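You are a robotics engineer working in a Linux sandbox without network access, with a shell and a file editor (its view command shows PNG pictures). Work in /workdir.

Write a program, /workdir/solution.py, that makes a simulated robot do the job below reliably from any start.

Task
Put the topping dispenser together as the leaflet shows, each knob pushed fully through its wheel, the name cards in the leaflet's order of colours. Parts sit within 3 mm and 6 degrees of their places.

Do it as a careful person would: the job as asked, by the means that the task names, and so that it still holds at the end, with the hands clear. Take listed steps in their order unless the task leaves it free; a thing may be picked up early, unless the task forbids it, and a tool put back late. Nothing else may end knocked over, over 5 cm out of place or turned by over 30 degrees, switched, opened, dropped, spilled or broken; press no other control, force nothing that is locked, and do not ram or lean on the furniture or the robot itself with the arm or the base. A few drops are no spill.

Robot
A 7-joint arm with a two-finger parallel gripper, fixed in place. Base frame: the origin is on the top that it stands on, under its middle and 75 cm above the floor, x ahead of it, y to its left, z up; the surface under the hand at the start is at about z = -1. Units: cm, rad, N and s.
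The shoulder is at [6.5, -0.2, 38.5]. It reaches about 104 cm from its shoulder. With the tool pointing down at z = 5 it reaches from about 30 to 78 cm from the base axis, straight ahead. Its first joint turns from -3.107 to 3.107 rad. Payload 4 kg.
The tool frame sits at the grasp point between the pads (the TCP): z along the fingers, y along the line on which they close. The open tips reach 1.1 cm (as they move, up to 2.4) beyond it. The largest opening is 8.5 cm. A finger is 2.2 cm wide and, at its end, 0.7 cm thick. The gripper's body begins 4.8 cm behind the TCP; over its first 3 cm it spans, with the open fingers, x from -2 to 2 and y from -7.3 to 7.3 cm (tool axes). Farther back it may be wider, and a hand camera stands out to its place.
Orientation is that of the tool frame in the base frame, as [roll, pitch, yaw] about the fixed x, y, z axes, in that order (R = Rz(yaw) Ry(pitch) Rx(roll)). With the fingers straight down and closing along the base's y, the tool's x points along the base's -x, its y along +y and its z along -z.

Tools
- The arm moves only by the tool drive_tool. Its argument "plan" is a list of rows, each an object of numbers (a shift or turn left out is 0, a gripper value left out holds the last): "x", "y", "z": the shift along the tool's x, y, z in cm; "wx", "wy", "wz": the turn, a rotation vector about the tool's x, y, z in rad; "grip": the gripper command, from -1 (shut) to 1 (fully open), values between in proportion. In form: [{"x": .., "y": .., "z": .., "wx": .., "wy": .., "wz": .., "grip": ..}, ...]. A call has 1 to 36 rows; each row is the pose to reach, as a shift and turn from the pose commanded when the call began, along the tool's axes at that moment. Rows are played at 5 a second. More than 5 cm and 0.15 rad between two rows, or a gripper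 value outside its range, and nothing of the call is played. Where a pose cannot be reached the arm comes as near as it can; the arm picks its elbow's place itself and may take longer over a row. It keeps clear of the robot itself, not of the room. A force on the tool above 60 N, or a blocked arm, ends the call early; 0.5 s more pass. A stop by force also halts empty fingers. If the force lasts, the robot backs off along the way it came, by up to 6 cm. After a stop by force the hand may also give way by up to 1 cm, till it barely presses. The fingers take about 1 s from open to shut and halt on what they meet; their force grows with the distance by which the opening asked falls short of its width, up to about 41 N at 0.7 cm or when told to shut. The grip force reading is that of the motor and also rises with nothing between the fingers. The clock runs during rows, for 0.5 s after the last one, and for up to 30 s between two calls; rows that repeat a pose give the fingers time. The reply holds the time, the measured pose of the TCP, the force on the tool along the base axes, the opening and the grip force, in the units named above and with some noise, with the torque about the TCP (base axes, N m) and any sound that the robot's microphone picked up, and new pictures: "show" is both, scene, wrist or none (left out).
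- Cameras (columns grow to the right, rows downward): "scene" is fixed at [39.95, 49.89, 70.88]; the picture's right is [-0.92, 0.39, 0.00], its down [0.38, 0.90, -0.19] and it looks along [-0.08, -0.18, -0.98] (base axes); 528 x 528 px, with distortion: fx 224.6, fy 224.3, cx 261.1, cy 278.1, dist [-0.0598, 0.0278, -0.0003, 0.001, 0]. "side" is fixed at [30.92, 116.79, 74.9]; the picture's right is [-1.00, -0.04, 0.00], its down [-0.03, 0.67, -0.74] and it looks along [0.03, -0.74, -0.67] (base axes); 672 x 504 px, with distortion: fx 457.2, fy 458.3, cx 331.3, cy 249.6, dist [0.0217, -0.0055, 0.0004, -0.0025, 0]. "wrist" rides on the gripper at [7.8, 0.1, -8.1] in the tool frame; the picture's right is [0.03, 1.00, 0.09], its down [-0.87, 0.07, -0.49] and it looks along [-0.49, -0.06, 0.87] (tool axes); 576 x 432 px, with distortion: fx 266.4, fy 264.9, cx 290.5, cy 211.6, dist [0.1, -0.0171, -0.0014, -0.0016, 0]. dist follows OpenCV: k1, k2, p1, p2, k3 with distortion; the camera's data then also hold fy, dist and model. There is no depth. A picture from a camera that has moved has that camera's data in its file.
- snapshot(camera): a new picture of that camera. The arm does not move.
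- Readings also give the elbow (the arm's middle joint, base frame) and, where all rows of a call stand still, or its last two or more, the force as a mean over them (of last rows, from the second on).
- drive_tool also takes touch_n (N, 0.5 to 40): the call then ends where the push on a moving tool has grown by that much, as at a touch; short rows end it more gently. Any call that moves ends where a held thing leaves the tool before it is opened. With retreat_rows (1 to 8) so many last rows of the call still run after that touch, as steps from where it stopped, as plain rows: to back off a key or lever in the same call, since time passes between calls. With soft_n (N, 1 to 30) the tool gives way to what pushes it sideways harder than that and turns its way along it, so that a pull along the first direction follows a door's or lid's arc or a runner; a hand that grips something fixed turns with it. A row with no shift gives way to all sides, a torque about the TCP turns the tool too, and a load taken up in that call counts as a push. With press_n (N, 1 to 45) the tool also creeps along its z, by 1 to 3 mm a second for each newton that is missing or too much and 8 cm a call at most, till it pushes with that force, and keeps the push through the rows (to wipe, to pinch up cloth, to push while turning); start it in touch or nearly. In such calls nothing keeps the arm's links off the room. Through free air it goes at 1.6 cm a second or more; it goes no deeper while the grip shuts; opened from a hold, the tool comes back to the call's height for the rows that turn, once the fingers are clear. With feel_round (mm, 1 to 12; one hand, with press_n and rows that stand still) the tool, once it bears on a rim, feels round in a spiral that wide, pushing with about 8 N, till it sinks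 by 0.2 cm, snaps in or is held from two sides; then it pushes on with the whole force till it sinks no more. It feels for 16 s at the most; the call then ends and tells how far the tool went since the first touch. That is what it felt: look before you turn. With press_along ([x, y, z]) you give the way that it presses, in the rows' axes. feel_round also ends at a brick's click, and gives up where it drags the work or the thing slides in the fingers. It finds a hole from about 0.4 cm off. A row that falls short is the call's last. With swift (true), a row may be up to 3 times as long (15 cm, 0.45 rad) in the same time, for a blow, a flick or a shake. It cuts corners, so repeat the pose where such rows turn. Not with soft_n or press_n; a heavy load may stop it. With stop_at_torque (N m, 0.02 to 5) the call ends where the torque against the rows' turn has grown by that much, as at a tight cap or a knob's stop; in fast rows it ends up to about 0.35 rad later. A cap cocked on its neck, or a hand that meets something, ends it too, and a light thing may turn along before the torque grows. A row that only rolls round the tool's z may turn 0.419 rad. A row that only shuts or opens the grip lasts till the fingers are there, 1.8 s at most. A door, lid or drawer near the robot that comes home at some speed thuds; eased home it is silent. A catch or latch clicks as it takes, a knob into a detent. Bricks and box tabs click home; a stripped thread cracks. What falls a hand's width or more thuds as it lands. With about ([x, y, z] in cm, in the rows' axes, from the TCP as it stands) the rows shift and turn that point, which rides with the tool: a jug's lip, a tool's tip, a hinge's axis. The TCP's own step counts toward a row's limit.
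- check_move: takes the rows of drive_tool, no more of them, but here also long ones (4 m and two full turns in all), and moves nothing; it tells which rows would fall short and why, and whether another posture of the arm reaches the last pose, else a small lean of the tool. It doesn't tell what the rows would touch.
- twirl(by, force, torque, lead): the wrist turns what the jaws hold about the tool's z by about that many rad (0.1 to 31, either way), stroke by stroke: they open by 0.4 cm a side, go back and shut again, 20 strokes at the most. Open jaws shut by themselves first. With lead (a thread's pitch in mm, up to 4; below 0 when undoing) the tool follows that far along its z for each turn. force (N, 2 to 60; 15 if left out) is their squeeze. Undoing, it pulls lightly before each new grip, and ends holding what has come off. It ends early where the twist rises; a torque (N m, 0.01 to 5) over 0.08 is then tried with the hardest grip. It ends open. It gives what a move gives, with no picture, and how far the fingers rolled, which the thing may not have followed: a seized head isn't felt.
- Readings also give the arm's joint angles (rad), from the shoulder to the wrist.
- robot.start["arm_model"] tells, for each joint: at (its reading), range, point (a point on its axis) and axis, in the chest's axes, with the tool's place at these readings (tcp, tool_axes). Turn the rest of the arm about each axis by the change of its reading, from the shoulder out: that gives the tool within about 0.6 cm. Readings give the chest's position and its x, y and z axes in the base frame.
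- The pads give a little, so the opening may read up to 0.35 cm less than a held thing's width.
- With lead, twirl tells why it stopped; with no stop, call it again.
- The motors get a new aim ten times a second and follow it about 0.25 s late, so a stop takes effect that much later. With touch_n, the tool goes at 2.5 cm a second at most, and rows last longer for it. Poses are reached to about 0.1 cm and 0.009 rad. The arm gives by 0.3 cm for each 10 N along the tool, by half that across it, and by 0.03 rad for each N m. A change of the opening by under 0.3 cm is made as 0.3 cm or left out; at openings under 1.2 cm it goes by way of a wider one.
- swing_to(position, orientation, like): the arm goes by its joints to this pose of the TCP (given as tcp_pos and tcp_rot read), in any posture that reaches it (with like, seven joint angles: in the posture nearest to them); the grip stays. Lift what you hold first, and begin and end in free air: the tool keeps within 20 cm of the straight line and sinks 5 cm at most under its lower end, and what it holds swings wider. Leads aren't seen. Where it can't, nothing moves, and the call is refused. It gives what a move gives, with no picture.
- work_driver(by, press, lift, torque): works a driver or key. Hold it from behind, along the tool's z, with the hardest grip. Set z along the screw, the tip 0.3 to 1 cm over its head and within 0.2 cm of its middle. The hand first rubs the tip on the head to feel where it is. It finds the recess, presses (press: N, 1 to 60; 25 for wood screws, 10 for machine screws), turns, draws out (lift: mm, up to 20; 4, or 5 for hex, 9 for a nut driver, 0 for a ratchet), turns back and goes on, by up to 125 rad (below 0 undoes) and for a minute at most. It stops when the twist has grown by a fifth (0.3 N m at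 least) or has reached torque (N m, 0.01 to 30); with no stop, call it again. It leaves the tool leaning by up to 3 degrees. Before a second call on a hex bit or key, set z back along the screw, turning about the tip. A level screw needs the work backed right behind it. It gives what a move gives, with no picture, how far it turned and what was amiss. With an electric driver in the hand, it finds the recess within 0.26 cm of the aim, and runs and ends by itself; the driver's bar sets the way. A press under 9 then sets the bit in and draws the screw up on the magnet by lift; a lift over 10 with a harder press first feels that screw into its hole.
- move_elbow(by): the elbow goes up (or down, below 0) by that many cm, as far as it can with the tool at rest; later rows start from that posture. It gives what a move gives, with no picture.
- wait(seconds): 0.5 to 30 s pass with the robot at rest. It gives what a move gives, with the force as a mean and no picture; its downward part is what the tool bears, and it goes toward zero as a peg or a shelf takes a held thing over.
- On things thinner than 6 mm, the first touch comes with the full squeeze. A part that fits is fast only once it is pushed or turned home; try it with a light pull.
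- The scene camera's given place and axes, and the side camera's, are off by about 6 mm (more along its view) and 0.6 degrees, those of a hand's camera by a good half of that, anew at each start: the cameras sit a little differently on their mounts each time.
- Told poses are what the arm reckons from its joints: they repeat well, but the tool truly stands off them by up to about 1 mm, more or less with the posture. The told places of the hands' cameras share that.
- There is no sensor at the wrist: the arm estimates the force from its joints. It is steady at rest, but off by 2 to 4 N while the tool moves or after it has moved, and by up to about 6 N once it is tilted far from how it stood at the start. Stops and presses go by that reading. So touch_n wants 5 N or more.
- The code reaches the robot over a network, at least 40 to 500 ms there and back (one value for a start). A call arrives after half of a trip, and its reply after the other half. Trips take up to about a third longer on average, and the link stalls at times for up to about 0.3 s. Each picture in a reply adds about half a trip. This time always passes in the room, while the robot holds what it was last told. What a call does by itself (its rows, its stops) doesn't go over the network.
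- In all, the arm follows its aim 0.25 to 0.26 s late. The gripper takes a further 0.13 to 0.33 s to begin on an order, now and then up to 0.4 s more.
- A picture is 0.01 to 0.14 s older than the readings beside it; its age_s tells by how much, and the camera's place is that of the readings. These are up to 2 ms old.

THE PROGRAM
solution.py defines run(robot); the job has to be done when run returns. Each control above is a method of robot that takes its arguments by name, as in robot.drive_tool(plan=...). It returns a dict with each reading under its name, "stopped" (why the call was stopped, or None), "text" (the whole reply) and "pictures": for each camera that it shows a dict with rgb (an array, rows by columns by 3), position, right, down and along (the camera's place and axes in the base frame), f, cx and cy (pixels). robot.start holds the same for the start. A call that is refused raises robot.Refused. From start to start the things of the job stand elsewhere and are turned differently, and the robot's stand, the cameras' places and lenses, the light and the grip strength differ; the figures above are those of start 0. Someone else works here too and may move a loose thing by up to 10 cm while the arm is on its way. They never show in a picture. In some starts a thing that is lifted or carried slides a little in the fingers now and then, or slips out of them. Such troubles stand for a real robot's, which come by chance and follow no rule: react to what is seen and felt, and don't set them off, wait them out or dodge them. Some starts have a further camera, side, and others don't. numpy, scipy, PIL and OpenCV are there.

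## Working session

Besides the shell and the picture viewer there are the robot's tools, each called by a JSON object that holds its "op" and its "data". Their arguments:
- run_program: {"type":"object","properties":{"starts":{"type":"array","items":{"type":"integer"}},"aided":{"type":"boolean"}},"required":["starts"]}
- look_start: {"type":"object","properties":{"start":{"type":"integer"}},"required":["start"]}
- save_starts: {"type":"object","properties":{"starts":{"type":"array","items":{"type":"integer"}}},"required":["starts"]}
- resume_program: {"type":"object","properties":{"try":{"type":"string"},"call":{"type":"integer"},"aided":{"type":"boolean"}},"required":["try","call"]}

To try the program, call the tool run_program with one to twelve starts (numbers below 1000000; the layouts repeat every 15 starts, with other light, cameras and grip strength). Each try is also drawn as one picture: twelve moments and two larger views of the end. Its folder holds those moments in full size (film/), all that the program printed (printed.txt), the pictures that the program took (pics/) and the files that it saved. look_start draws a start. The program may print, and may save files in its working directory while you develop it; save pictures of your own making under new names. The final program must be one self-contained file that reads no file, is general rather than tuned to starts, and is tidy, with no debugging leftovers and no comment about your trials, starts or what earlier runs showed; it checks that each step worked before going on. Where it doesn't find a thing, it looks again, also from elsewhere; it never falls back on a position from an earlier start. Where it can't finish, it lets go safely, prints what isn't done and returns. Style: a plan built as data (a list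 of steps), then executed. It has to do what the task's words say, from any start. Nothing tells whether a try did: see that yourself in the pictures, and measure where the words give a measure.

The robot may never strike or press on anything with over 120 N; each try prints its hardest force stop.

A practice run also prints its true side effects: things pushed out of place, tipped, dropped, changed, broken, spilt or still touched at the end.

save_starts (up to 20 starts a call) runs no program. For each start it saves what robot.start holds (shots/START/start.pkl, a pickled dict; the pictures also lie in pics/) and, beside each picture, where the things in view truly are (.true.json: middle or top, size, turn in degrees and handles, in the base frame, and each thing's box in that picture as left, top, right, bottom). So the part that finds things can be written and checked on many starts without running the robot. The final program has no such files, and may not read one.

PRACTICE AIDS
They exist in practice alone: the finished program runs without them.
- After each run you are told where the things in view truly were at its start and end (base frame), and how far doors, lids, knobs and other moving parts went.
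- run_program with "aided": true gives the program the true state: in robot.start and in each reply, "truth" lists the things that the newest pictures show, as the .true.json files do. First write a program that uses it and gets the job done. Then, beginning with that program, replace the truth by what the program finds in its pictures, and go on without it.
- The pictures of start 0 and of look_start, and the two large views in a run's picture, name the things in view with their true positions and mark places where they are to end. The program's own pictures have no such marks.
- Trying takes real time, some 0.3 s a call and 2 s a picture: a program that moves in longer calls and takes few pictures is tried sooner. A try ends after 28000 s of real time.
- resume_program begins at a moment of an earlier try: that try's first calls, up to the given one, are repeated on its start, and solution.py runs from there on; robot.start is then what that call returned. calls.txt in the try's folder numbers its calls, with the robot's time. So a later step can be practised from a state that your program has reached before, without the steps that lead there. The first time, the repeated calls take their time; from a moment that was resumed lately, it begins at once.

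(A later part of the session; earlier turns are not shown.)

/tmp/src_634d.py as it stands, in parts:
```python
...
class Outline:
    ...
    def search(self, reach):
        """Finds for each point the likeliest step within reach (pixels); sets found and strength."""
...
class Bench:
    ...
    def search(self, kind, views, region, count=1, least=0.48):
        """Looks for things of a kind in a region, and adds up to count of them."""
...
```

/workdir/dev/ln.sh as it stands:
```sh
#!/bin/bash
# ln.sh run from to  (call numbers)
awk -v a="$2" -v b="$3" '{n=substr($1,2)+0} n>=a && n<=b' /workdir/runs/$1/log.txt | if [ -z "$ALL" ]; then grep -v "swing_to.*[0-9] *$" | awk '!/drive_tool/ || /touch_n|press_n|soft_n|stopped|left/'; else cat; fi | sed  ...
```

{"op": "run_program", "data": {"starts": [38,45,46,50,51,52,53,54,55]}}

```text
start 38: the program ran to its end; ended at 8814 s after 3208 calls; force stops 0; side effects: none; picture: runs/044_start38/film.png
truly, at the start (base frame, cm): topping dispenser stand middle [25.6, 26.0, 4.2], turned 114.0 degrees; crumb catcher middle [44.6, 28.8, 0.7], turned 100.0 degrees; granola name card middle [32.7, 64.7, 2.0], turned -89.0 degrees; wheel chute middle [16.2, 47.1, 3.2], turned 108.0 degrees; portion wheel middle [16.6, 67.1, 1.9], turned 78.0 degrees; dispenser knob middle [39.7, 49.7, 2.1], turned 91.0 degrees; topping hopper middle [50.6, -16.0, 5.6], turned 130.0 degrees; hopper lid middle [49.9, 2.3, 1.5], turned 111.0 degrees; raisins name card middle [32.9, 57.1, 2.0], turned -89.0 degrees; wheel chute middle [18.8, 56.7, 3.2], turned 121.0 degrees; portion wheel middle [51.4, 60.5, 1.9], turned 91.0 degrees; dispenser knob middle [38.9, 57.7, 2.1], turned 69.0 degrees; topping hopper middle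 [37.4, -18.0, 5.6], turned 74.0 degrees; hopper lid middle [39.0, -3.0, 1.5], turned 77.0 degrees; almonds name card middle [33.0, 49.5, 2.0], turned 91.0 degrees; wheel chute middle [50.4, 49.4, 3.2], turned 96.0 degrees
truly, at the end (base frame, cm): topping dispenser stand middle [27.0, 26.9, 4.2], turned 107.0 degrees; crumb catcher middle [28.2, 27.3, 1.3], turned 107.0 degrees; granola name card middle [28.6, 64.7, 0.1], turned 88.0 degrees; wheel chute middle [32.8, 2.7, 3.7], turned -74.0 degrees; portion wheel middle [32.6, 3.0, 1.9], turned -74.0 degrees; dispenser knob middle [34.0, 3.4, 1.9], turned -75.0 degrees; topping hopper middle [21.4, 5.9, 4.9], turned 67.0 degrees; hopper lid middle [49.9, 2.3, 1.5], turned 111.0 degrees; raisins name card middle [19.3, 59.4, 0.1], turned -119.0 degrees; wheel chute middle [25.8, 26.6, 10.2], turned 107.0 degrees; portion wheel middle [25.7, 26.5, 12.0], turned 107.0 degrees; dispenser knob middle [27.1, 26.9, 11.9], turned 107.0 degrees; topping hopper middle [37.4, -18.0, 5.6], turned 74.0 degrees; hopper lid middle [39.4, -4.0, 1.5], turned 81.0 degrees; almonds name card middle [29.0, 38.5, 8.2], turned 107.0 degrees; wheel chute middle [48.6, 32.8, 3.4], turned 113.0 degrees
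[583] knob (right): the stand isn't where it was
[609] chute (right): it doesn't show in its place
[692] chute (right): it wasn't found
[770] chute (right): it wasn't found
[886] hopper (middle): it doesn't show in its place
[1027] chute (middle): it doesn't show in its place
[1136] chute (middle): it wasn't found
[1234] chute (middle): no grasp brings it there
[1345] chute (middle): no grasp brings it there
[1501] hopper (left): it doesn't show in its place
[1627] chute (left): it doesn't show in its place
[1749] chute (left): the fingers didn't close on it
[1840] chute (left): no grasp brings it there
[1910] chute (left): no grasp brings it there
[1989] chute (left): the fingers didn't close on it
[2102] chute (left): no grasp brings it there
[2182] chute (left): no grasp brings it there
[2310] orange card (left): it didn't go in
[2400] orange card (left): it didn't go in
[2424] orange card (left): it isn't where it was
[2490] orange card (left): it didn't go in
[2568] orange card (left): it didn't go in
[2651] purple card (middle): it didn't go in
[2733] purple card (middle): it didn't go in
[2756] purple card (middle): it isn't where it was
[2839] purple card (middle): it didn't go in
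[2915] purple card (middle): it didn't go in
[2991] teal card (right): it didn't go in
[3067] teal card (right): it didn't go in
Not done: knob (right): an earlier part has come off.
Not done: hopper (right): an earlier part is missing.
Not done: hopper (middle): an earlier part has come off.
Not done: hopper (left): an earlier part has come off.
Not done: lid (right): an earlier part is missing.
Not done: lid (middle): an earlier part is missing.
Not done: lid (left): an earlier part is missing.
Not done: orange card (left): it didn't go in.
Not done: purple card (middle): it didn't go in.

start 45: the program ran to its end; ended at 4917 s after 1565 calls; force stops 0; side effects: none; picture: runs/044_start45/film.png
truly, at the start (base frame, cm): topping dispenser stand middle [27.9, 28.1, 3.3], turned 101.0 degrees; crumb catcher middle [40.9, 36.1, -0.2], turned 104.0 degrees; granola name card middle [22.5, 56.2, 1.1], turned 107.0 degrees; wheel chute middle [11.2, 48.4, 2.3], turned 78.0 degrees; portion wheel middle [39.1, 63.4, 1.1], turned 90.0 degrees; dispenser knob middle [28.0, 60.0, 1.3], turned 58.0 degrees; topping hopper middle [55.9, -3.0, 4.8], turned 91.0 degrees; hopper lid middle [48.1, 14.2, 0.7], turned 123.0 degrees; raisins name card middle [20.2, 63.5, 1.1], turned -73.0 degrees; wheel chute middle [8.4, 60.3, 2.3], turned 85.0 degrees; portion wheel middle [37.9, 70.3, 1.1], turned 115.0 degrees; dispenser knob middle [25.8, 66.4, 1.3], turned 98.0 degrees; topping hopper middle [42.0, -8.4, 4.8], turned 98.0 degrees; hopper lid middle [36.8, 2.7, 0.7], turned 76.0 degrees; almonds name card middle [17.9, 70.7, 1.1], turned 107.0 degrees; wheel chute middle [9.6, 72.6, 2.3], turned 130.0 degrees
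truly, at the end (base frame, cm): topping dispenser stand middle [31.7, 29.1, 3.3], turned 87.0 degrees; crumb catcher middle [32.9, 29.1, 0.4], turned 87.0 degrees; granola name card middle [36.3, 18.4, 7.3], turned 87.0 degrees; wheel chute middle [30.4, 29.2, 9.3], turned 87.0 degrees; portion wheel middle [29.7, 18.8, 11.2], turned 86.0 degrees; dispenser knob middle [31.8, 29.1, 11.1], turned 87.0 degrees; topping hopper middle [29.8, 18.9, 17.7], turned 177.0 degrees; hopper lid middle [16.2, 86.0, 0.7], turned 101.0 degrees; raisins name card middle [36.9, 28.8, 7.3], turned -93.0 degrees; wheel chute middle [29.8, 18.8, 9.3], turned 87.0 degrees; portion wheel middle [30.3, 29.1, 11.1], turned 87.0 degrees; dispenser knob middle [31.2, 18.7, 11.1], turned 87.0 degrees; topping hopper middle [42.0, -8.4, 4.8], turned 98.0 degrees; hopper lid middle [29.8, 18.8, 24.3], turned 87.0 degrees; almonds name card middle [37.4, 39.4, 7.3], turned 87.0 degrees; wheel chute middle [12.4, 50.3, 2.6], turned 142.0 degrees
[89] crumb catcher (middle): it slipped out of the fingers
[593] knob (right): it can't be made out between the fingers
[617] chute (right): it doesn't show in its place
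[714] chute (right): it wasn't found
[791] chute (right): it wasn't found
[923] hopper (middle): it didn't go in
[1028] chute (middle): it doesn't show in its place
[1106] chute (middle): it wasn't found
[1216] chute (middle): no grasp brings it there
[1308] chute (middle): no grasp brings it there
[1316] chute (middle): no grasp brings it there
[1324] chute (middle): no grasp brings it there
[1389] hopper (left): it didn't go in
Not done: knob (right): an earlier part has come off.
Not done: hopper (right): an earlier part is missing.
Not done: hopper (middle): an earlier part has come off.
Not done: lid (right): an earlier part is missing.
Not done: lid (middle): an earlier part is missing.

start 46: the program ran to its end; ended at 1850 s after 717 calls; force stops 0; side effects: none; picture: runs/044_start46/film.png
truly, at the start (base frame, cm): topping dispenser stand middle [28.4, 21.9, 4.0], turned 84.0 degrees; crumb catcher middle [50.3, 18.9, 0.5], turned 85.0 degrees; granola name card middle [35.8, 53.5, 1.8], turned 81.0 degrees; wheel chute middle [24.2, 47.5, 3.0], turned 94.0 degrees; portion wheel middle [22.6, 66.7, 1.8], turned 70.0 degrees; dispenser knob middle [39.9, 44.1, 2.0], turned 102.0 degrees; topping hopper middle [52.4, -19.1, 5.5], turned 91.0 degrees; hopper lid middle [51.0, -7.4, 1.4], turned 87.0 degrees; raisins name card middle [34.5, 46.0, 1.8], turned -99.0 degrees; wheel chute middle [29.2, 55.5, 3.0], turned 62.0 degrees; portion wheel middle [53.4, 56.4, 1.8], turned 104.0 degrees; dispenser knob middle [41.3, 50.6, 2.0], turned 98.0 degrees; topping hopper middle [38.7, -15.8, 5.5], turned 95.0 degrees; hopper lid middle [39.9, -2.9, 1.4], turned 78.0 degrees; almonds name card middle [37.0, 61.0, 1.8], turned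 81.0 degrees; wheel chute middle [54.7, 44.6, 3.0], turned 73.0 degrees
truly, at the end (base frame, cm): topping dispenser stand middle [28.2, 21.9, 4.0], turned 83.0 degrees; crumb catcher middle [29.4, 21.8, 1.1], turned 83.0 degrees; granola name card middle [32.1, 10.9, 8.0], turned 83.0 degrees; wheel chute middle [26.8, 22.0, 10.0], turned 84.0 degrees; portion wheel middle [27.6, 41.9, 2.1], turned 81.0 degrees; dispenser knob middle [27.2, 11.6, 11.8], turned 85.0 degrees; topping hopper middle [26.9, 21.9, 18.4], turned 84.0 degrees; hopper lid middle [26.9, 21.9, 25.0], turned 84.0 degrees; raisins name card middle [33.3, 21.4, 8.0], turned -96.0 degrees; wheel chute middle [28.2, 32.5, 10.0], turned 83.0 degrees; portion wheel middle [25.7, 11.7, 11.9], turned -84.0 degrees; dispenser knob middle [28.3, 21.8, 11.8], turned 84.0 degrees; topping hopper middle [25.8, 11.7, 18.4], turned 86.0 degrees; hopper lid middle [25.8, 11.7, 25.0], turned 86.0 degrees; almonds name card middle [34.4, 31.8, 8.0], turned 83.0 degrees; wheel chute middle [25.7, 11.7, 10.0], turned 85.0 degrees
[147] wheel (left): the fingers didn't close on it
[171] wheel (left): it slipped out of the fingers
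[226] wheel (right): no grasp brings it there
[237] wheel (right): no grasp brings it there
[248] wheel (right): no grasp brings it there
[259] wheel (right): no grasp brings it there
[338] knob (left): it slipped out of the fingers
[481] knob (middle): the fingers didn't close on it
Not done: wheel (right): no grasp brings it there.
Not done: knob (right): an earlier part is missing.
Not done: hopper (right): an earlier part is missing.
Not done: lid (right): an earlier part is missing.

start 50: the program ran to its end; ended at 2072 s after 750 calls; force stops 0; side effects: none; picture: runs/044_start50/film.png
truly, at the start (base frame, cm): topping dispenser stand middle [30.9, -1.0, 3.6], turned 49.0 degrees; crumb catcher middle [47.5, -15.8, 0.1], turned 27.0 degrees; granola name card middle [55.0, 13.4, 1.4], turned -133.0 degrees; wheel chute middle [46.6, 15.7, 2.6], turned 61.0 degrees; portion wheel middle [51.3, 22.8, 1.3], turned 40.0 degrees; dispenser knob middle [60.1, 9.8, 1.5], turned 59.0 degrees; topping hopper middle [19.3, -46.3, 5.0], turned 45.0 degrees; hopper lid middle [29.6, -36.3, 0.9], turned 40.0 degrees; raisins name card middle [60.2, 18.9, 1.4], turned -133.0 degrees; wheel chute middle [63.6, -2.4, 2.6], turned 13.0 degrees; portion wheel middle [72.5, -1.1, 1.3], turned 23.0 degrees; dispenser knob middle [65.1, 14.3, 1.5], turned 47.0 degrees; topping hopper middle [10.6, -36.7, 5.0], turned 62.0 degrees; hopper lid middle [23.2, -26.2, 0.9], turned 35.0 degrees; almonds name card middle [65.5, 24.4, 1.4], turned -133.0 degrees; wheel chute middle [81.3, 8.0, 2.6], turned 48.0 degrees
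truly, at the end (base frame, cm): topping dispenser stand middle [30.9, -1.0, 3.6], turned 48.0 degrees; crumb catcher middle [31.8, -1.7, 0.7], turned 48.0 degrees; granola name card middle [27.7, -12.1, 7.6], turned -132.0 degrees; wheel chute middle [29.9, -0.2, 9.6], turned 49.0 degrees; portion wheel middle [22.8, -7.9, 11.4], turned -131.0 degrees; dispenser knob middle [60.1, 9.8, 1.5], turned 59.0 degrees; topping hopper middle [19.3, -46.3, 5.0], turned 45.0 degrees; hopper lid middle [29.6, -36.3, 0.9], turned 40.0 degrees; raisins name card middle [34.6, -4.3, 7.6], turned -132.0 degrees; wheel chute middle [22.9, -7.9, 9.7], turned -132.0 degrees; portion wheel middle [36.9, 7.7, 11.3], turned 48.0 degrees; dispenser knob middle [65.1, 14.3, 1.5], turned 47.0 degrees; topping hopper middle [10.6, -36.7, 5.0], turned 62.0 degrees; hopper lid middle [23.2, -26.2, 0.9], turned 35.0 degrees; almonds name card middle [41.6, 3.5, 7.6], turned -132.0 degrees; wheel chute middle [36.9, 7.7, 9.6], turned 48.0 degrees
[314] knob (left): its tip didn't find the hole
[347] chute (left): it doesn't show in its place
[395] chute (left): it doesn't sit in its place
[445] knob (left): no grasp brings it there
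[458] knob (left): no grasp brings it there
[471] knob (left): no grasp brings it there
[484] knob (left): no grasp brings it there
[493] knob (middle): no grasp brings it there
[510] chute (middle): it doesn't sit in its place
[541] knob (middle): no grasp brings it there
[554] knob (middle): no grasp brings it there
[567] knob (middle): no grasp brings it there
[576] knob (right): no grasp brings it there
[590] knob (right): no grasp brings it there
[603] knob (right): no grasp brings it there
[616] knob (right): no grasp brings it there
Not done: knob (left): no grasp brings it there.
Not done: knob (middle): no grasp brings it there.
Not done: knob (right): no grasp brings it there.
Not done: hopper (right): an earlier part is missing.
Not done: hopper (middle): an earlier part is missing.
Not done: hopper (left): an earlier part is missing.
Not done: lid (right): an earlier part is missing.
Not done: lid (middle): an earlier part is missing.
Not done: lid (left): an earlier part is missing.

start 51: the program ran to its end; ended at 4971 s after 1831 calls; force stops 0; side effects: none; picture: runs/044_start51/film.png
truly, at the start (base frame, cm): topping dispenser stand middle [38.2, 5.9, 4.2], turned 72.0 degrees; crumb catcher middle [50.8, -8.2, 0.7], turned 54.0 degrees; granola name card middle [62.2, 36.3, 2.0], turned -115.0 degrees; wheel chute middle [49.8, 27.9, 3.2], turned 45.0 degrees; portion wheel middle [72.3, 12.4, 1.9], turned 99.0 degrees; dispenser knob middle [62.8, 21.0, 2.1], turned 40.0 degrees; topping hopper middle [36.1, -42.0, 5.6], turned 37.0 degrees; hopper lid middle [41.6, -29.1, 1.5], turned 60.0 degrees; raisins name card middle [55.9, 22.5, 2.0], turned -115.0 degrees; wheel chute middle [53.4, 36.3, 3.2], turned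 54.0 degrees; portion wheel middle [77.8, 17.3, 1.9], turned 50.0 degrees; dispenser knob middle [65.7, 25.8, 2.1], turned 75.0 degrees; topping hopper middle [21.5, -36.5, 5.6], turned 55.0 degrees; hopper lid middle [27.4, -23.4, 1.5], turned 69.0 degrees; almonds name card middle [59.0, 29.4, 2.0], turned -115.0 degrees; wheel chute middle [58.6, 44.1, 3.2], turned 31.0 degrees
truly, at the end (base frame, cm): 
[236] crumb catcher (middle): no grasp brings it there
[302] chute (left): it isn't where it was
[437] chute (left): it isn't where it was
[611] chute (left): it isn't where it was
[810] chute (left): it isn't where it was
[1163] knob (middle): the fingers didn't close on it
[1226] knob (middle): it slipped out of the fingers
[1430] hopper (right): it isn't where it was
[1472] hopper (right): no grasp brings it there
[1557] hopper (right): no grasp brings it there
[1583] hopper (right): no grasp brings it there
[1609] hopper (right): no grasp brings it there
[1629] hopper (middle): no grasp brings it there
[1655] hopper (middle): no grasp brings it there
[1681] hopper (middle): no grasp brings it there
[1707] hopper (middle): no grasp brings it there
Not done: chute (left): it isn't where it was.
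Not done: wheel (left): an earlier part is missing.
Not done: knob (left): an earlier part is missing.
Not done: hopper (right): no grasp brings it there.
Not done: hopper (middle): no grasp brings it there.
Not done: hopper (left): an earlier part is missing.
Not done: lid (right): an earlier part is missing.
Not done: lid (middle): an earlier part is missing.
Not done: lid (left): an earlier part is missing.

start 52: the program ran to its end; ended at 1861 s after 742 calls; force stops 0; side effects: none; picture: runs/044_start52/film.png
truly, at the start (base frame, cm): topping dispenser stand middle [32.8, 15.6, 3.5], turned 81.0 degrees; crumb catcher middle [49.2, 14.8, 0.0], turned 91.0 degrees; granola name card middle [31.9, 54.5, 1.3], turned -84.0 degrees; wheel chute middle [51.6, 49.6, 2.5], turned 91.0 degrees; portion wheel middle [25.1, 59.7, 1.2], turned 93.0 degrees; dispenser knob middle [39.6, 39.0, 1.4], turned 106.0 degrees; topping hopper middle [48.6, -24.5, 4.9], turned 62.0 degrees; hopper lid middle [48.9, -7.0, 0.8], turned 98.0 degrees; raisins name card middle [33.5, 39.3, 1.3], turned -83.0 degrees; wheel chute middle [25.1, 47.9, 2.5], turned 95.0 degrees; portion wheel middle [26.7, 40.4, 1.2], turned 91.0 degrees; dispenser knob middle [39.3, 47.6, 1.4], turned 96.0 degrees; topping hopper middle [35.4, -22.5, 4.9], turned 87.0 degrees; hopper lid middle [36.2, -8.2, 0.8], turned 93.0 degrees; almonds name card middle [32.7, 46.9, 1.3], turned -84.0 degrees; wheel chute middle [51.6, 40.6, 2.5], turned 79.0 degrees
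truly, at the end (base frame, cm): topping dispenser stand middle [32.6, 15.6, 3.5], turned 81.0 degrees; crumb catcher middle [33.8, 15.4, 0.6], turned 81.0 degrees; granola name card middle [36.0, 4.4, 7.5], turned -99.0 degrees; wheel chute middle [31.3, 15.8, 9.5], turned 81.0 degrees; portion wheel middle [31.3, 15.8, 11.3], turned 91.0 degrees; dispenser knob middle [34.4, 26.0, 11.3], turned 82.0 degrees; topping hopper middle [31.3, 15.8, 17.9], turned 81.0 degrees; hopper lid middle [31.3, 15.8, 24.5], turned 81.0 degrees; raisins name card middle [37.7, 14.8, 7.5], turned -99.0 degrees; wheel chute middle [33.0, 26.2, 9.5], turned 81.0 degrees; portion wheel middle [29.6, 5.5, 11.3], turned 81.0 degrees; dispenser knob middle [32.7, 15.6, 11.3], turned 82.0 degrees; topping hopper middle [32.9, 26.3, 17.9], turned 81.0 degrees; hopper lid middle [32.9, 26.3, 24.5], turned 81.0 degrees; almonds name card middle [39.3, 25.2, 7.5], turned -99.0 degrees; wheel chute middle [29.7, 5.5, 9.5], turned 81.0 degrees

start 53: the program ran to its end; ended at 1704 s after 739 calls; force stops 0; side effects: none; picture: runs/044_start53/film.png
truly, at the start (base frame, cm): topping dispenser stand middle [25.6, 26.0, 4.2], turned 114.0 degrees; crumb catcher middle [44.6, 28.8, 0.7], turned 100.0 degrees; granola name card middle [32.7, 64.7, 2.0], turned -89.0 degrees; wheel chute middle [16.2, 47.1, 3.2], turned 108.0 degrees; portion wheel middle [16.6, 67.1, 1.9], turned 78.0 degrees; dispenser knob middle [39.7, 49.7, 2.1], turned 91.0 degrees; topping hopper middle [50.6, -16.0, 5.6], turned 130.0 degrees; hopper lid middle [49.9, 2.3, 1.5], turned 111.0 degrees; raisins name card middle [32.9, 57.1, 2.0], turned -89.0 degrees; wheel chute middle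 [18.8, 56.7, 3.2], turned 121.0 degrees; portion wheel middle [51.4, 60.5, 1.9], turned 91.0 degrees; dispenser knob middle [38.9, 57.7, 2.1], turned 69.0 degrees; topping hopper middle [37.4, -18.0, 5.6], turned 74.0 degrees; hopper lid middle [39.0, -3.0, 1.5], turned 77.0 degrees; almonds name card middle [33.0, 49.5, 2.0], turned 91.0 degrees; wheel chute middle [50.4, 49.4, 3.2], turned 96.0 degrees
truly, at the end (base frame, cm): topping dispenser stand middle [25.4, 25.9, 4.2], turned 114.0 degrees; crumb catcher middle [26.6, 26.3, 1.3], turned 114.0 degrees; granola name card middle [34.3, 18.3, 8.2], turned 113.0 degrees; wheel chute middle [28.3, 15.8, 10.2], turned 114.0 degrees; portion wheel middle [28.4, 15.9, 12.0], turned 115.0 degrees; dispenser knob middle [29.8, 16.5, 12.0], turned 115.0 degrees; topping hopper middle [20.0, 35.0, 18.6], turned 116.0 degrees; hopper lid middle [19.9, 35.1, 25.2], turned 116.0 degrees; raisins name card middle [30.1, 28.0, 8.2], turned -66.0 degrees; wheel chute middle [24.2, 25.5, 10.2], turned 114.0 degrees; portion wheel middle [24.2, 25.4, 12.1], turned 113.0 degrees; dispenser knob middle [21.2, 35.7, 11.9], turned -62.0 degrees; topping hopper middle [24.1, 25.5, 18.6], turned 114.0 degrees; hopper lid middle [24.1, 25.5, 25.2], turned 114.0 degrees; almonds name card middle [25.9, 37.6, 8.2], turned 114.0 degrees; wheel chute middle [20.0, 35.0, 10.2], turned 115.0 degrees
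[311] knob (middle): it slipped out of the fingers

start 54: the program ran to its end; ended at 3089 s after 1182 calls; force stops 0; side effects: none; picture: runs/044_start54/film.png
truly, at the start (base frame, cm): topping dispenser stand middle [24.9, 18.4, 3.8], turned 79.0 degrees; crumb catcher middle [45.4, 23.7, 0.3], turned 95.0 degrees; granola name card middle [22.5, 61.5, 1.6], turned 113.0 degrees; wheel chute middle [46.1, 43.3, 2.8], turned 97.0 degrees; portion wheel middle [20.1, 45.9, 1.5], turned 107.0 degrees; dispenser knob middle [34.2, 48.8, 1.7], turned 80.0 degrees; topping hopper middle [56.3, -14.8, 5.2], turned 97.0 degrees; hopper lid middle [51.3, 3.0, 1.1], turned 101.0 degrees; raisins name card middle [25.5, 54.5, 1.6], turned -66.0 degrees; wheel chute middle [9.9, 43.5, 2.8], turned 119.0 degrees; portion wheel middle [43.0, 55.3, 1.5], turned 85.0 degrees; dispenser knob middle [32.3, 57.0, 1.7], turned 111.0 degrees; topping hopper middle [42.1, -18.6, 5.2], turned 85.0 degrees; hopper lid middle [39.6, -0.5, 1.1], turned 121.0 degrees; almonds name card middle [28.5, 47.5, 1.6], turned 113.0 degrees; wheel chute middle [44.2, 64.3, 2.8], turned 68.0 degrees
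truly, at the end (base frame, cm): topping dispenser stand middle [22.5, 19.0, 3.8], turned 86.0 degrees; crumb catcher middle [23.7, 19.0, 0.9], turned 86.0 degrees; granola name card middle [26.9, 8.2, 7.8], turned -93.0 degrees; wheel chute middle [21.1, 19.0, 9.8], turned 87.0 degrees; portion wheel middle [21.7, 29.5, 11.7], turned 89.0 degrees; dispenser knob middle [22.2, 8.4, 11.6], turned 87.0 degrees; topping hopper middle [21.2, 18.9, 18.2], turned 87.0 degrees; hopper lid middle [21.2, 18.9, 24.8], turned 87.0 degrees; raisins name card middle [27.5, 18.7, 7.8], turned -94.0 degrees; wheel chute middle [20.5, 8.6, 9.8], turned 86.0 degrees; portion wheel middle [21.2, 19.0, 11.6], turned 87.0 degrees; dispenser knob middle [22.8, 18.9, 11.6], turned 87.0 degrees; topping hopper middle [21.8, 29.5, 18.2], turned 86.0 degrees; hopper lid middle [21.8, 29.4, 24.8], turned 176.0 degrees; almonds name card middle [28.1, 29.1, 7.8], turned 86.0 degrees; wheel chute middle [21.8, 29.5, 9.8], turned 86.0 degrees
[131] crumb catcher (middle): it didn't go in
[205] crumb catcher (middle): it didn't go in
[280] crumb catcher (middle): it didn't go in
[307] crumb catcher (middle): it slipped out of the fingers
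[394] chute (right): it isn't where it was
[816] knob (right): it slipped out of the fingers
[997] lid (right): it didn't go in

start 55: the program ran to its end; ended at 2185 s after 762 calls; force stops 0; side effects: none; picture: runs/044_start55/film.png
truly, at the start (base frame, cm): topping dispenser stand middle [37.4, -6.7, 3.7], turned 56.0 degrees; crumb catcher middle [44.4, -25.1, 0.2], turned 39.0 degrees; granola name card middle [70.4, 9.6, 1.5], turned -150.0 degrees; wheel chute middle [64.5, -15.1, 2.7], turned 31.0 degrees; portion wheel middle [53.6, 9.7, 1.4], turned 13.0 degrees; dispenser knob middle [67.7, 1.1, 1.6], turned 39.0 degrees; topping hopper middle [19.7, -49.5, 5.1], turned 54.0 degrees; hopper lid middle [27.7, -40.9, 1.0], turned 31.0 degrees; raisins name card middle [77.0, 13.4, 1.5], turned -150.0 degrees; wheel chute middle [57.3, 19.1, 2.7], turned 48.0 degrees; portion wheel middle [74.0, -13.0, 1.4], turned 30.0 degrees; dispenser knob middle [73.8, 3.8, 1.6], turned 30.0 degrees; topping hopper middle [10.0, -40.4, 5.1], turned 24.0 degrees; hopper lid middle [18.6, -31.5, 1.0], turned 49.0 degrees; almonds name card middle [63.8, 5.8, 1.5], turned -150.0 degrees; wheel chute middle [72.9, 22.9, 2.7], turned 33.0 degrees
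truly, at the end (base frame, cm): topping dispenser stand middle [37.2, -6.6, 3.7], turned 56.0 degrees; crumb catcher middle [38.2, -7.3, 0.8], turned 56.0 degrees; granola name card middle [35.5, -18.2, 7.7], turned 56.0 degrees; wheel chute middle [42.0, 2.8, 9.7], turned 55.0 degrees; portion wheel middle [36.2, -5.9, 11.6], turned 55.0 degrees; dispenser knob middle [31.5, -15.3, 11.5], turned 56.0 degrees; topping hopper middle [42.1, 2.8, 18.1], turned 55.0 degrees; hopper lid middle [36.3, -5.9, 24.7], turned 56.0 degrees; raisins name card middle [41.5, -9.5, 7.7], turned 56.0 degrees; wheel chute middle [30.3, -14.5, 9.7], turned 56.0 degrees; portion wheel middle [30.3, -14.4, 11.5], turned 56.0 degrees; dispenser knob middle [37.5, -6.8, 11.5], turned 55.0 degrees; topping hopper middle [36.3, -5.8, 18.1], turned 56.0 degrees; hopper lid middle [42.1, 2.8, 24.7], turned 55.0 degrees; almonds name card middle [47.4, -0.8, 7.7], turned -124.0 degrees; wheel chute middle [36.2, -5.9, 9.7], turned 56.0 degrees
[108] chute (middle): the fingers didn't close on it
[391] knob (middle): it slipped out of the fingers
```

```bash
cd /workdir/dev; ALL=1 ./ln.sh 044_start38 540 584 | grep -vE " stand 0.[6-9]" | cut -c1-125 | tail -42; echo;  ALL=1 ./ln.sh 044_start45 578 594 | grep -vE " stand 0.[6-9]" | cut -c1-125 | tail -22
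```

```text
[549 stand 0.59 -0.04 -0.08 0 / 0 0 0.4
[549 push arm -1.03 short 1.49 lean 10.0 kink 3.5 dip 7.5 F 6 give 0.32 Fz 7 w 1.85 head [ 2.25 -0.12]
[550 25 [24.29 39.28 12.72] F [6.3, 2.5, 4.8] w 1.85 19.0 
[551 push arm -1.00 short 1.40 lean 8.2 kink 1.2 dip 8.0 F 7 give 0.29 Fz 5 w 1.85 head [ 2.24 -0.12]
[552 25 [24.24 39.23 12.71] F [3.2, 3.1, 6.1] w 1.85 18.2 
[553 push arm -0.93 short 1.34 lean 8.0 kink 1.2 dip 7.8 F 4 give 0.24 Fz 6 w 1.85 head [ 2.22 -0.09]
[554 25 [24.22 39.22 12.71] F [6.5, 1.3, 7.2] w 1.88 19.0 
[555 push arm -0.91 short 1.32 lean 9.3 kink 2.3 dip 7.7 F 6 give 0.30 Fz 7 w 1.88 head [ 2.2 -0.05]
[556 25 [24.14 39.61 12.99] F [5.0, 7.5, 10.0] w 1.91 19.6 
[557 push arm -0.98 short 1.22 lean 6.5 kink -0.1 dip 8.0 F 8 give 0.39 Fz 10 w 1.91 head [ 2.12 -0.24]
[558 25 [24.2 39.51 12.81] F [4.9, 5.6, 5.6] w 1.91 19.7 
[559 push arm -0.98 short 1.09 lean 4.5 kink -0.9 dip 7.2 F 7 give 0.40 Fz 6 w 1.91 head [ 2.12 -0.34]
[560 25 [24.2 39.39 12.72] F [3.9, 5.2, 7.7] w 1.88 19.6 
[561 push arm -0.91 short 0.97 lean 3.2 kink -0.9 dip 6.0 F 6 give 0.33 Fz 8 w 1.88 head [ 2.11 -0.35]
[562 1 [24.38 39.24 12.73] F [-2.2, 0.3, -1.6] w 1.88 18.4 
[562 driven 5.2/1/2 4.9/2/2 4.6/3/3 4.4/2/2 4.2/3/3 3.9/2/2 3.6/3/2 3.3/3/2 3.1/3/2 2.9/4/2 2.6/4/1 2.4/5/2 2.2/6/1 2.1/7/2 2
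[563 2 [24.41 39.26 12.73] F [-1.2, 0.4, -1.1] w 2.24 0 
[564 5 [23.98 40.02 19.76] F [-1.4, 0.9, -2.8] w 2.24 0 
[566 1 [23.95 40.08 22. ] F [-1.5, 0.5, -1.7] w 2.24 0.1 
[567 swing_to 0 [30.35 29.91 21.84] F [-4.1, 0.0, 0.0] w 2.24 0.1 
[568 host 0.28 0 0.01 -0.14 / 2.9 -0.4 0.0
[568 measure knob (right) 0.35 0.12 -1.25 0 / -1.0 1.5 -0.8
[569 swing_to 0 [19.2 30.34 20.58] F [-2.5, 1.2, -0.2] w 2.24 0.1 
[570 swing_to 0 [15.95 39.41 24.98] F [-0.5, 0.4, -0.9] w 2.24 0 
[571 host 0.33 0 0 0 / 0 0 0.0
[571 measure knob (right) 0.54 0.66 -1.20 0.02 / 1.3 3.1 -1.9
[572 swing_to 0 [24.59 31.63 25.91] F [-2.0, 0.9, -0.7] w 2.24 0 
[573 host 0.32 0 0 0 / 0 0 -0.0
[573 measure knob (right) 0.44 0.68 -1.19 0.08 / 2.1 1.4 -3.8
[573 take knob [22.2 36.6 12.1] tilt 2 w 1.95
[574 2 [24.58 31.63 25.9 ] F [-2.0, 0.8, -0.9] w 3.17 0 
[575 swing_to 0 [26.18 36.21 20.25] F [-1.8, 0.6, 1.2] w 3.17 0.1 
[576 settle knob 0.56 0.12 0.02 0.01 / 3.8 0.4 4.3
[577 3 t9 [26.07 36.48 13.09] F [-0.7, 1.0, 3.7] w 3.17 0.4 
[578 2 [26.05 36.46 13.06] F [-1.3, 1.3, 1.3] w 1.88 22.8 
[579 26 [30.31 38.63 12.76] F [-18.4, -6.2, 10.8] w 2.15 26.5 
[580 2 [30.29 38.63 17.99] F [-1.3, 2.3, -1.2] w 1.88 22.2 
[581 6 [33.19 38.68 18.07] F [-3.6, 0.7, -2.0] w 1.88 22.6 
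[582 swing_to 0 [33.19 38.68 18.03] F [-3.6, 0.6, -1.9] w 1.88 22.7 
[583 TROUBLE in see_stand the stand isn't where it was
[583 lay_down [48.4 32.8 1. ]
[584 14 [51.97 32.24 7.95] F [0.7, 1.0, -1.4] w 1.88 21.9 

[578 swing_to 0 [22.61 37.07 18.95] F [-0.4, 0.0, 0.4] w 2.11 0 
[579 swing_to 0 [21.24 47.27 21.99] F [-0.8, 2.5, -0.4] w 2.11 0 
[580 1 [21.27 47.19 20.6 ] F [-0.2, 1.9, -0.6] w 2.11 0.1 
[581 2 t15 [21.28 47.21 20.62] F [-0.3, 1.9, -0.7] w 2.11 0.2 
[582 host 0.32 0 0 0 / 0 0 -0.0
[582 measure knob (right) 0.41 0.47 -1.29 -0.30 / 4.1 1.6 0.4
[583 swing_to 0 [27.08 33.52 24.68] F [1.5, 1.6, 0.4] w 2.11 0.1 
[584 host 0.31 0 0 0 / 0 0 0.0
[584 measure knob (right) 0.5 0.83 -1.23 0.15 / -1.6 -0.7 1.2
[584 take knob [27. 39.4 11.3] tilt 2 w 1.95
[585 2 [27.07 33.52 24.67] F [1.5, 1.4, 0.1] w 3.13 0 
[586 swing_to 0 [30.39 38.32 19.64] F [0.8, 0.8, 1.3] w 3.13 0 
[587 settle knob 0.69 -0.23 0 0.01 / 0.2 0.2 1.2
[588 3 t9 [30.7 38.14 12.76] F [-0.6, 0.4, 4.3] w 3.13 0.1 
[589 2 [30.62 38.21 12.8 ] F [-0.9, 2.2, 3.6] w 1.95 30.5 
[590 25 [35.72 39.2 12.92] F [-11.3, -5.3, 6.6] w 2.01 32.0 
[591 3 [37.87 39.01 12.84] F [-4.0, 1.0, 8.6] w 2.01 31.6 
[592 swing_to 0 [37.86 38.99 12.83] F [-4.1, 0.7, 8.5] w 2.01 30.8 
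[593 TROUBLE in see_held it can't be made out between the fingers
[593 lay_down [13. 50.6 0.2]
[594 2 [37.87 39.03 17.98] F [0.6, -0.3, -1.1] w 1.95 30.8 
```

```bash
cd /workdir/dev; cat > drv.py <<'E'
import glob,re,sys
for a in sys.argv[1:]:
  for d in sorted(glob.glob(f'/workdir/runs/{a}*')):
    P=[]
    for l in open(d+'/log.txt'):
        if 'drive tilt' in l: P=[]; n=l.split()[0][1:]; tl=l.split()[-1]
        m=re.search(r'push arm (\S+) short (\S+) lean (\S+) kink (\S+) dip (\S+) F (\S+) give (\S+) Fz (\S+) w (\S+) head \[ *(\S+) +(\S+?) *\]',l)
        if m: P.append([float(x) for x in m.groups()])
        if (' driven' in l or 'TROUBLE in drive' in l):
            e='SLIP' if 'TROUBLE' in l else ''
            if P: print(d[-2:],n,'n',len(P),f'sh {P[0][1]:.1f}>{P[-1][1]:.2f} lean<{max(p[2] for p in P):.0f},{P[-1][2]:.0f} dip<{max(p[4] for p in P):.0f} F<{max(p[5] for p in P):.0f} Fz<{max(p[7] for p in P):.0f} x {P[0][9]:.2f}>{P[-1][9]:.2f} z {P[0][10]:.2f}>{P[-1][10]:.2f}',e)
            else: print(d[-2:],n,e)
            P=[]
E
python drv.py 044; for s in 46:338 53:311 54:816 55:391 51:1226; do ALL=1 ./ln.sh 044_start${s%:*} $((${s#*:}-3)) ${s#*:} | grep -v stand | cut -c1-110; done
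```

```text
38 246 n 16 sh 5.1>0.84 lean<2,2 dip<2 F<6 Fz<3 x 1.88>1.84 z 1.32>1.06 
38 295 n 12 sh 0.9>0.31 lean<2,2 dip<6 F<12 Fz<5 x -0.06>-0.14 z 3.19>3.32 
38 338 n 3 sh 0.4>-0.14 lean<-3,-3 dip<1 F<2 Fz<4 x -0.03>-0.03 z 3.16>3.16 
38 363 n 4 sh 0.3>-0.03 lean<0,0 dip<2 F<7 Fz<4 x 0.07>0.10 z 3.30>3.32 
38 395 n 22 sh 5.0>0.98 lean<6,6 dip<6 F<7 Fz<6 x 1.91>1.69 z 1.29>0.57 
38 457 n 8 sh 1.0>-0.04 lean<1,0 dip<2 F<7 Fz<4 x -0.05>-0.02 z 3.27>3.38 
38 505 n 28 sh 5.2>0.97 lean<10,3 dip<8 F<9 Fz<10 x 1.90>2.11 z 1.10>-0.35 
45 272 n 17 sh 5.1>0.95 lean<2,2 dip<4 F<8 Fz<6 x 1.87>1.76 z 1.28>0.92 
45 323 n 14 sh 1.0>0.40 lean<2,1 dip<3 F<14 Fz<8 x 0.03>-0.03 z 3.10>3.14 
45 372 n 4 sh 0.3>0.03 lean<1,1 dip<2 F<8 Fz<5 x 0.01>0.04 z 3.19>3.27 
45 411 n 18 sh 5.1>1.04 lean<6,6 dip<7 F<8 Fz<10 x 1.86>1.60 z 1.26>0.79 
45 463 n 7 sh 1.1>0.07 lean<0,0 dip<2 F<8 Fz<4 x -0.05>-0.12 z 3.12>3.19 
45 505 n 31 sh 5.2>1.02 lean<10,4 dip<8 F<8 Fz<9 x 1.99>2.23 z 1.08>-0.36 
46 282 n 18 sh 5.1>0.97 lean<2,1 dip<1 F<10 Fz<8 x 1.83>1.75 z 1.55>1.52 
46 337 SLIP
46 372 n 6 sh 1.0>0.09 lean<1,1 dip<2 F<12 Fz<4 x 0.00>0.04 z 3.14>3.30 
46 412 n 25 sh 5.2>1.00 lean<3,1 dip<1 F<11 Fz<6 x 1.96>2.13 z 1.08>0.85 
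46 514 n 7 sh 1.0>0.10 lean<0,0 dip<2 F<11 Fz<7 x 0.03>-0.07 z 3.21>3.19 
50 254 n 11 sh 5.1>5.07 lean<2,1 dip<1 F<13 Fz<7 x 1.80>1.68 z 1.39>1.60 
51 1096 n 19 sh 5.2>1.00 lean<2,1 dip<1 F<9 Fz<5 x 1.88>1.82 z 1.33>1.53 
51 1225 SLIP
51 1290 n 7 sh 1.0>0.06 lean<1,1 dip<2 F<10 Fz<5 x -0.05>0.06 z 3.18>3.18 
51 1335 n 19 sh 5.2>1.04 lean<3,3 dip<5 F<11 Fz<9 x 1.95>2.04 z 1.17>0.75 
51 1395 n 7 sh 0.9>0.06 lean<2,2 dip<2 F<10 Fz<4 x -0.06>0.04 z 3.17>3.21 
52 219 n 16 sh 5.0>1.02 lean<2,2 dip<2 F<7 Fz<4 x 1.97>1.80 z 1.18>1.08 
52 268 n 10 sh 1.0>0.03 lean<2,1 dip<6 F<11 Fz<5 x 0.01>0.03 z 3.19>3.35 
52 321 n 17 sh 5.1>1.05 lean<3,3 dip<2 F<8 Fz<6 x 1.85>1.93 z 1.19>0.79 
52 373 n 8 sh 1.1>0.01 lean<1,0 dip<2 F<9 Fz<5 x 0.04>-0.02 z 3.23>3.40 
52 419 n 15 sh 5.2>0.87 lean<2,1 dip<1 F<7 Fz<3 x 1.88>1.78 z 1.16>1.24 
52 468 n 6 sh 0.8>0.05 lean<1,1 dip<2 F<8 Fz<5 x -0.03>0.01 z 3.07>3.12 
53 223 n 18 sh 5.1>0.81 lean<2,2 dip<2 F<8 Fz<4 x 1.82>1.66 z 1.33>0.86 
53 277 n 6 sh 0.8>0.05 lean<1,1 dip<2 F<9 Fz<3 x -0.06>-0.06 z 3.18>3.24 
53 339 n 18 sh 5.1>1.03 lean<5,5 dip<6 F<7 Fz<6 x 1.87>1.67 z 1.41>0.87 
53 392 n 6 sh 1.0>0.07 lean<1,1 dip<2 F<7 Fz<5 x -0.04>-0.03 z 3.14>3.15 
53 430 n 21 sh 5.2>0.97 lean<7,7 dip<8 F<9 Fz<10 x 1.82>1.62 z 1.41>0.55 
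53 492 n 7 sh 0.9>0.04 lean<1,1 dip<2 F<8 Fz<7 x 0.00>-0.06 z 3.09>3.02 
54 528 n 15 sh 5.1>1.01 lean<4,4 dip<8 F<9 Fz<10 x 1.92>1.60 z 1.19>0.81 
54 577 n 17 sh 1.0>0.19 lean<3,2 dip<2 F<13 Fz<13 x 0.04>-0.33 z 3.16>2.97 
54 637 n 18 sh 5.2>0.85 lean<6,6 dip<8 F<9 Fz<9 x 1.93>1.56 z 1.22>0.76 
54 693 n 6 sh 0.9>0.08 lean<0,0 dip<2 F<9 Fz<7 x -0.11>-0.29 z 3.11>3.00 
54 730 n 32 sh 5.2>1.05 lean<11,9 dip<8 F<8 Fz<7 x 1.80>1.72 z 1.15>-0.03 
54 813 n 1 sh 1.2>1.16 lean<0,0 dip<2 F<4 Fz<4 x -0.00>-0.00 z 3.14>3.14 SLIP
54 853 n 7 sh 1.0>0.07 lean<1,1 dip<2 F<7 Fz<5 x 0.03>0.09 z 3.10>3.08 
55 236 n 18 sh 5.1>1.04 lean<5,5 dip<5 F<6 Fz<5 x 1.84>1.71 z 1.23>0.67 
55 289 n 7 sh 1.1>0.07 lean<1,1 dip<2 F<8 Fz<3 x 0.03>0.08 z 3.15>3.10 
55 330 n 17 sh 5.1>0.80 lean<3,3 dip<2 F<7 Fz<5 x 1.92>1.68 z 1.27>0.78 
55 382 n 4 sh 0.9>0.34 lean<1,1 dip<2 F<8 Fz<4 x 0.03>0.02 z 3.19>3.15 SLIP
55 424 n 4 sh 0.3>0.08 lean<1,1 dip<2 F<5 Fz<5 x 0.04>0.12 z 3.13>3.09 
55 460 n 17 sh 5.1>0.98 lean<5,5 dip<8 F<10 Fz<11 x 1.82>1.70 z 1.24>0.63 
55 512 n 7 sh 1.1>0.08 lean<0,0 dip<2 F<7 Fz<5 x -0.01>0.04 z 3.13>3.04 
[335 3 t9 [31.66 11.73 15.02] F [1.1, -4.0, -1.2] w 2.99 0 
[336 2 [31.71 11.76 15.04] F [2.2, -2.8, -1.0] w 1.76 28.7 
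[337 2 [31.75 11.58 15.04] F [3.4, -3.3, -1.7] w 1.76 28.1 
[337 drive tilt 10
[338 25 [31.39 10.35 14.94] F [2.3, -5.7, -0.3] w 1.01 0.1 stopped in row 9: the held thing left the tool; the
[338 TROUBLE in drive it slipped out of the fingers
[308 5 [41.51 54.61 5.8 ] F [1.3, -1.6, -2.2] w 1.87 24.1 
[309 held 0.72 -0.05 -0.01 0 / 0.2 1.2 -0.4
[310 1 [42.54 54.62 7.99] F [0.9, -0.9, -0.3] w 1.87 24.1 
[311 28 [41.55 49.55 9.04] F [1.4, 0.2, -0.4] w 0.99 0 stopped in row 6: the held thing left the tool; the com
[311 TROUBLE in go it slipped out of the fingers
[813 4 [27.92 29.78 14.69] F [0.9, 0.2, 0.1] w 1.87 22.2 
[813 drive tilt 10
[814 25 [27.71 29.87 14.66] F [4.2, -0.3, 4.2] w 1.8 20.5 
[815 push arm -1.25 short 1.16 lean 0.2 kink 0.4 dip 2.5 F 4 give 0.27 Fz 4 w 1.80 head [-0. 3.14]
[816 25 [27.41 30.18 14.68] F [0.4, 0.3, 1.8] w 0.86 0.2 stopped in row 6: the held thing left the tool; the c
[816 TROUBLE in drive it slipped out of the fingers
[388 push arm -0.46 short 0.41 lean 0.4 kink 3.1 dip 1.0 F 5 give 0.37 Fz 3 w 1.92 head [0.06 3.19]
[389 25 [40.48 -8.64 14.73] F [6.9, -4.0, 3.1] w 1.89 21.5 
[390 push arm -0.41 short 0.34 lean 0.8 kink 5.5 dip 1.8 F 8 give 0.54 Fz 3 w 1.89 head [0.02 3.15]
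[391 25 [39.78 -8.96 14.9 ] F [1.1, 0.0, 3.5] w 0.96 0.1 stopped in row 23: the held thing left the tool; the 
[391 TROUBLE in drive it slipped out of the fingers
[1223 3 t9 [42.88 4.9 15.06] F [2.3, -1.7, -1.2] w 3.04 0.2 
[1224 2 [42.87 4.94 15.09] F [3.8, -0.6, -1.6] w 1.92 35.8 
[1225 4 [42.62 4.54 15.16] F [1.6, -0.1, -1.4] w 1.92 34.4 
[1225 drive tilt 0
[1226 25 [41.95 3.67 15.04] F [1.0, -0.5, -0.4] w 0.93 0.1 stopped in row 22: the held thing left the tool; th
[1226 TROUBLE in drive it slipped out of the fingers
```

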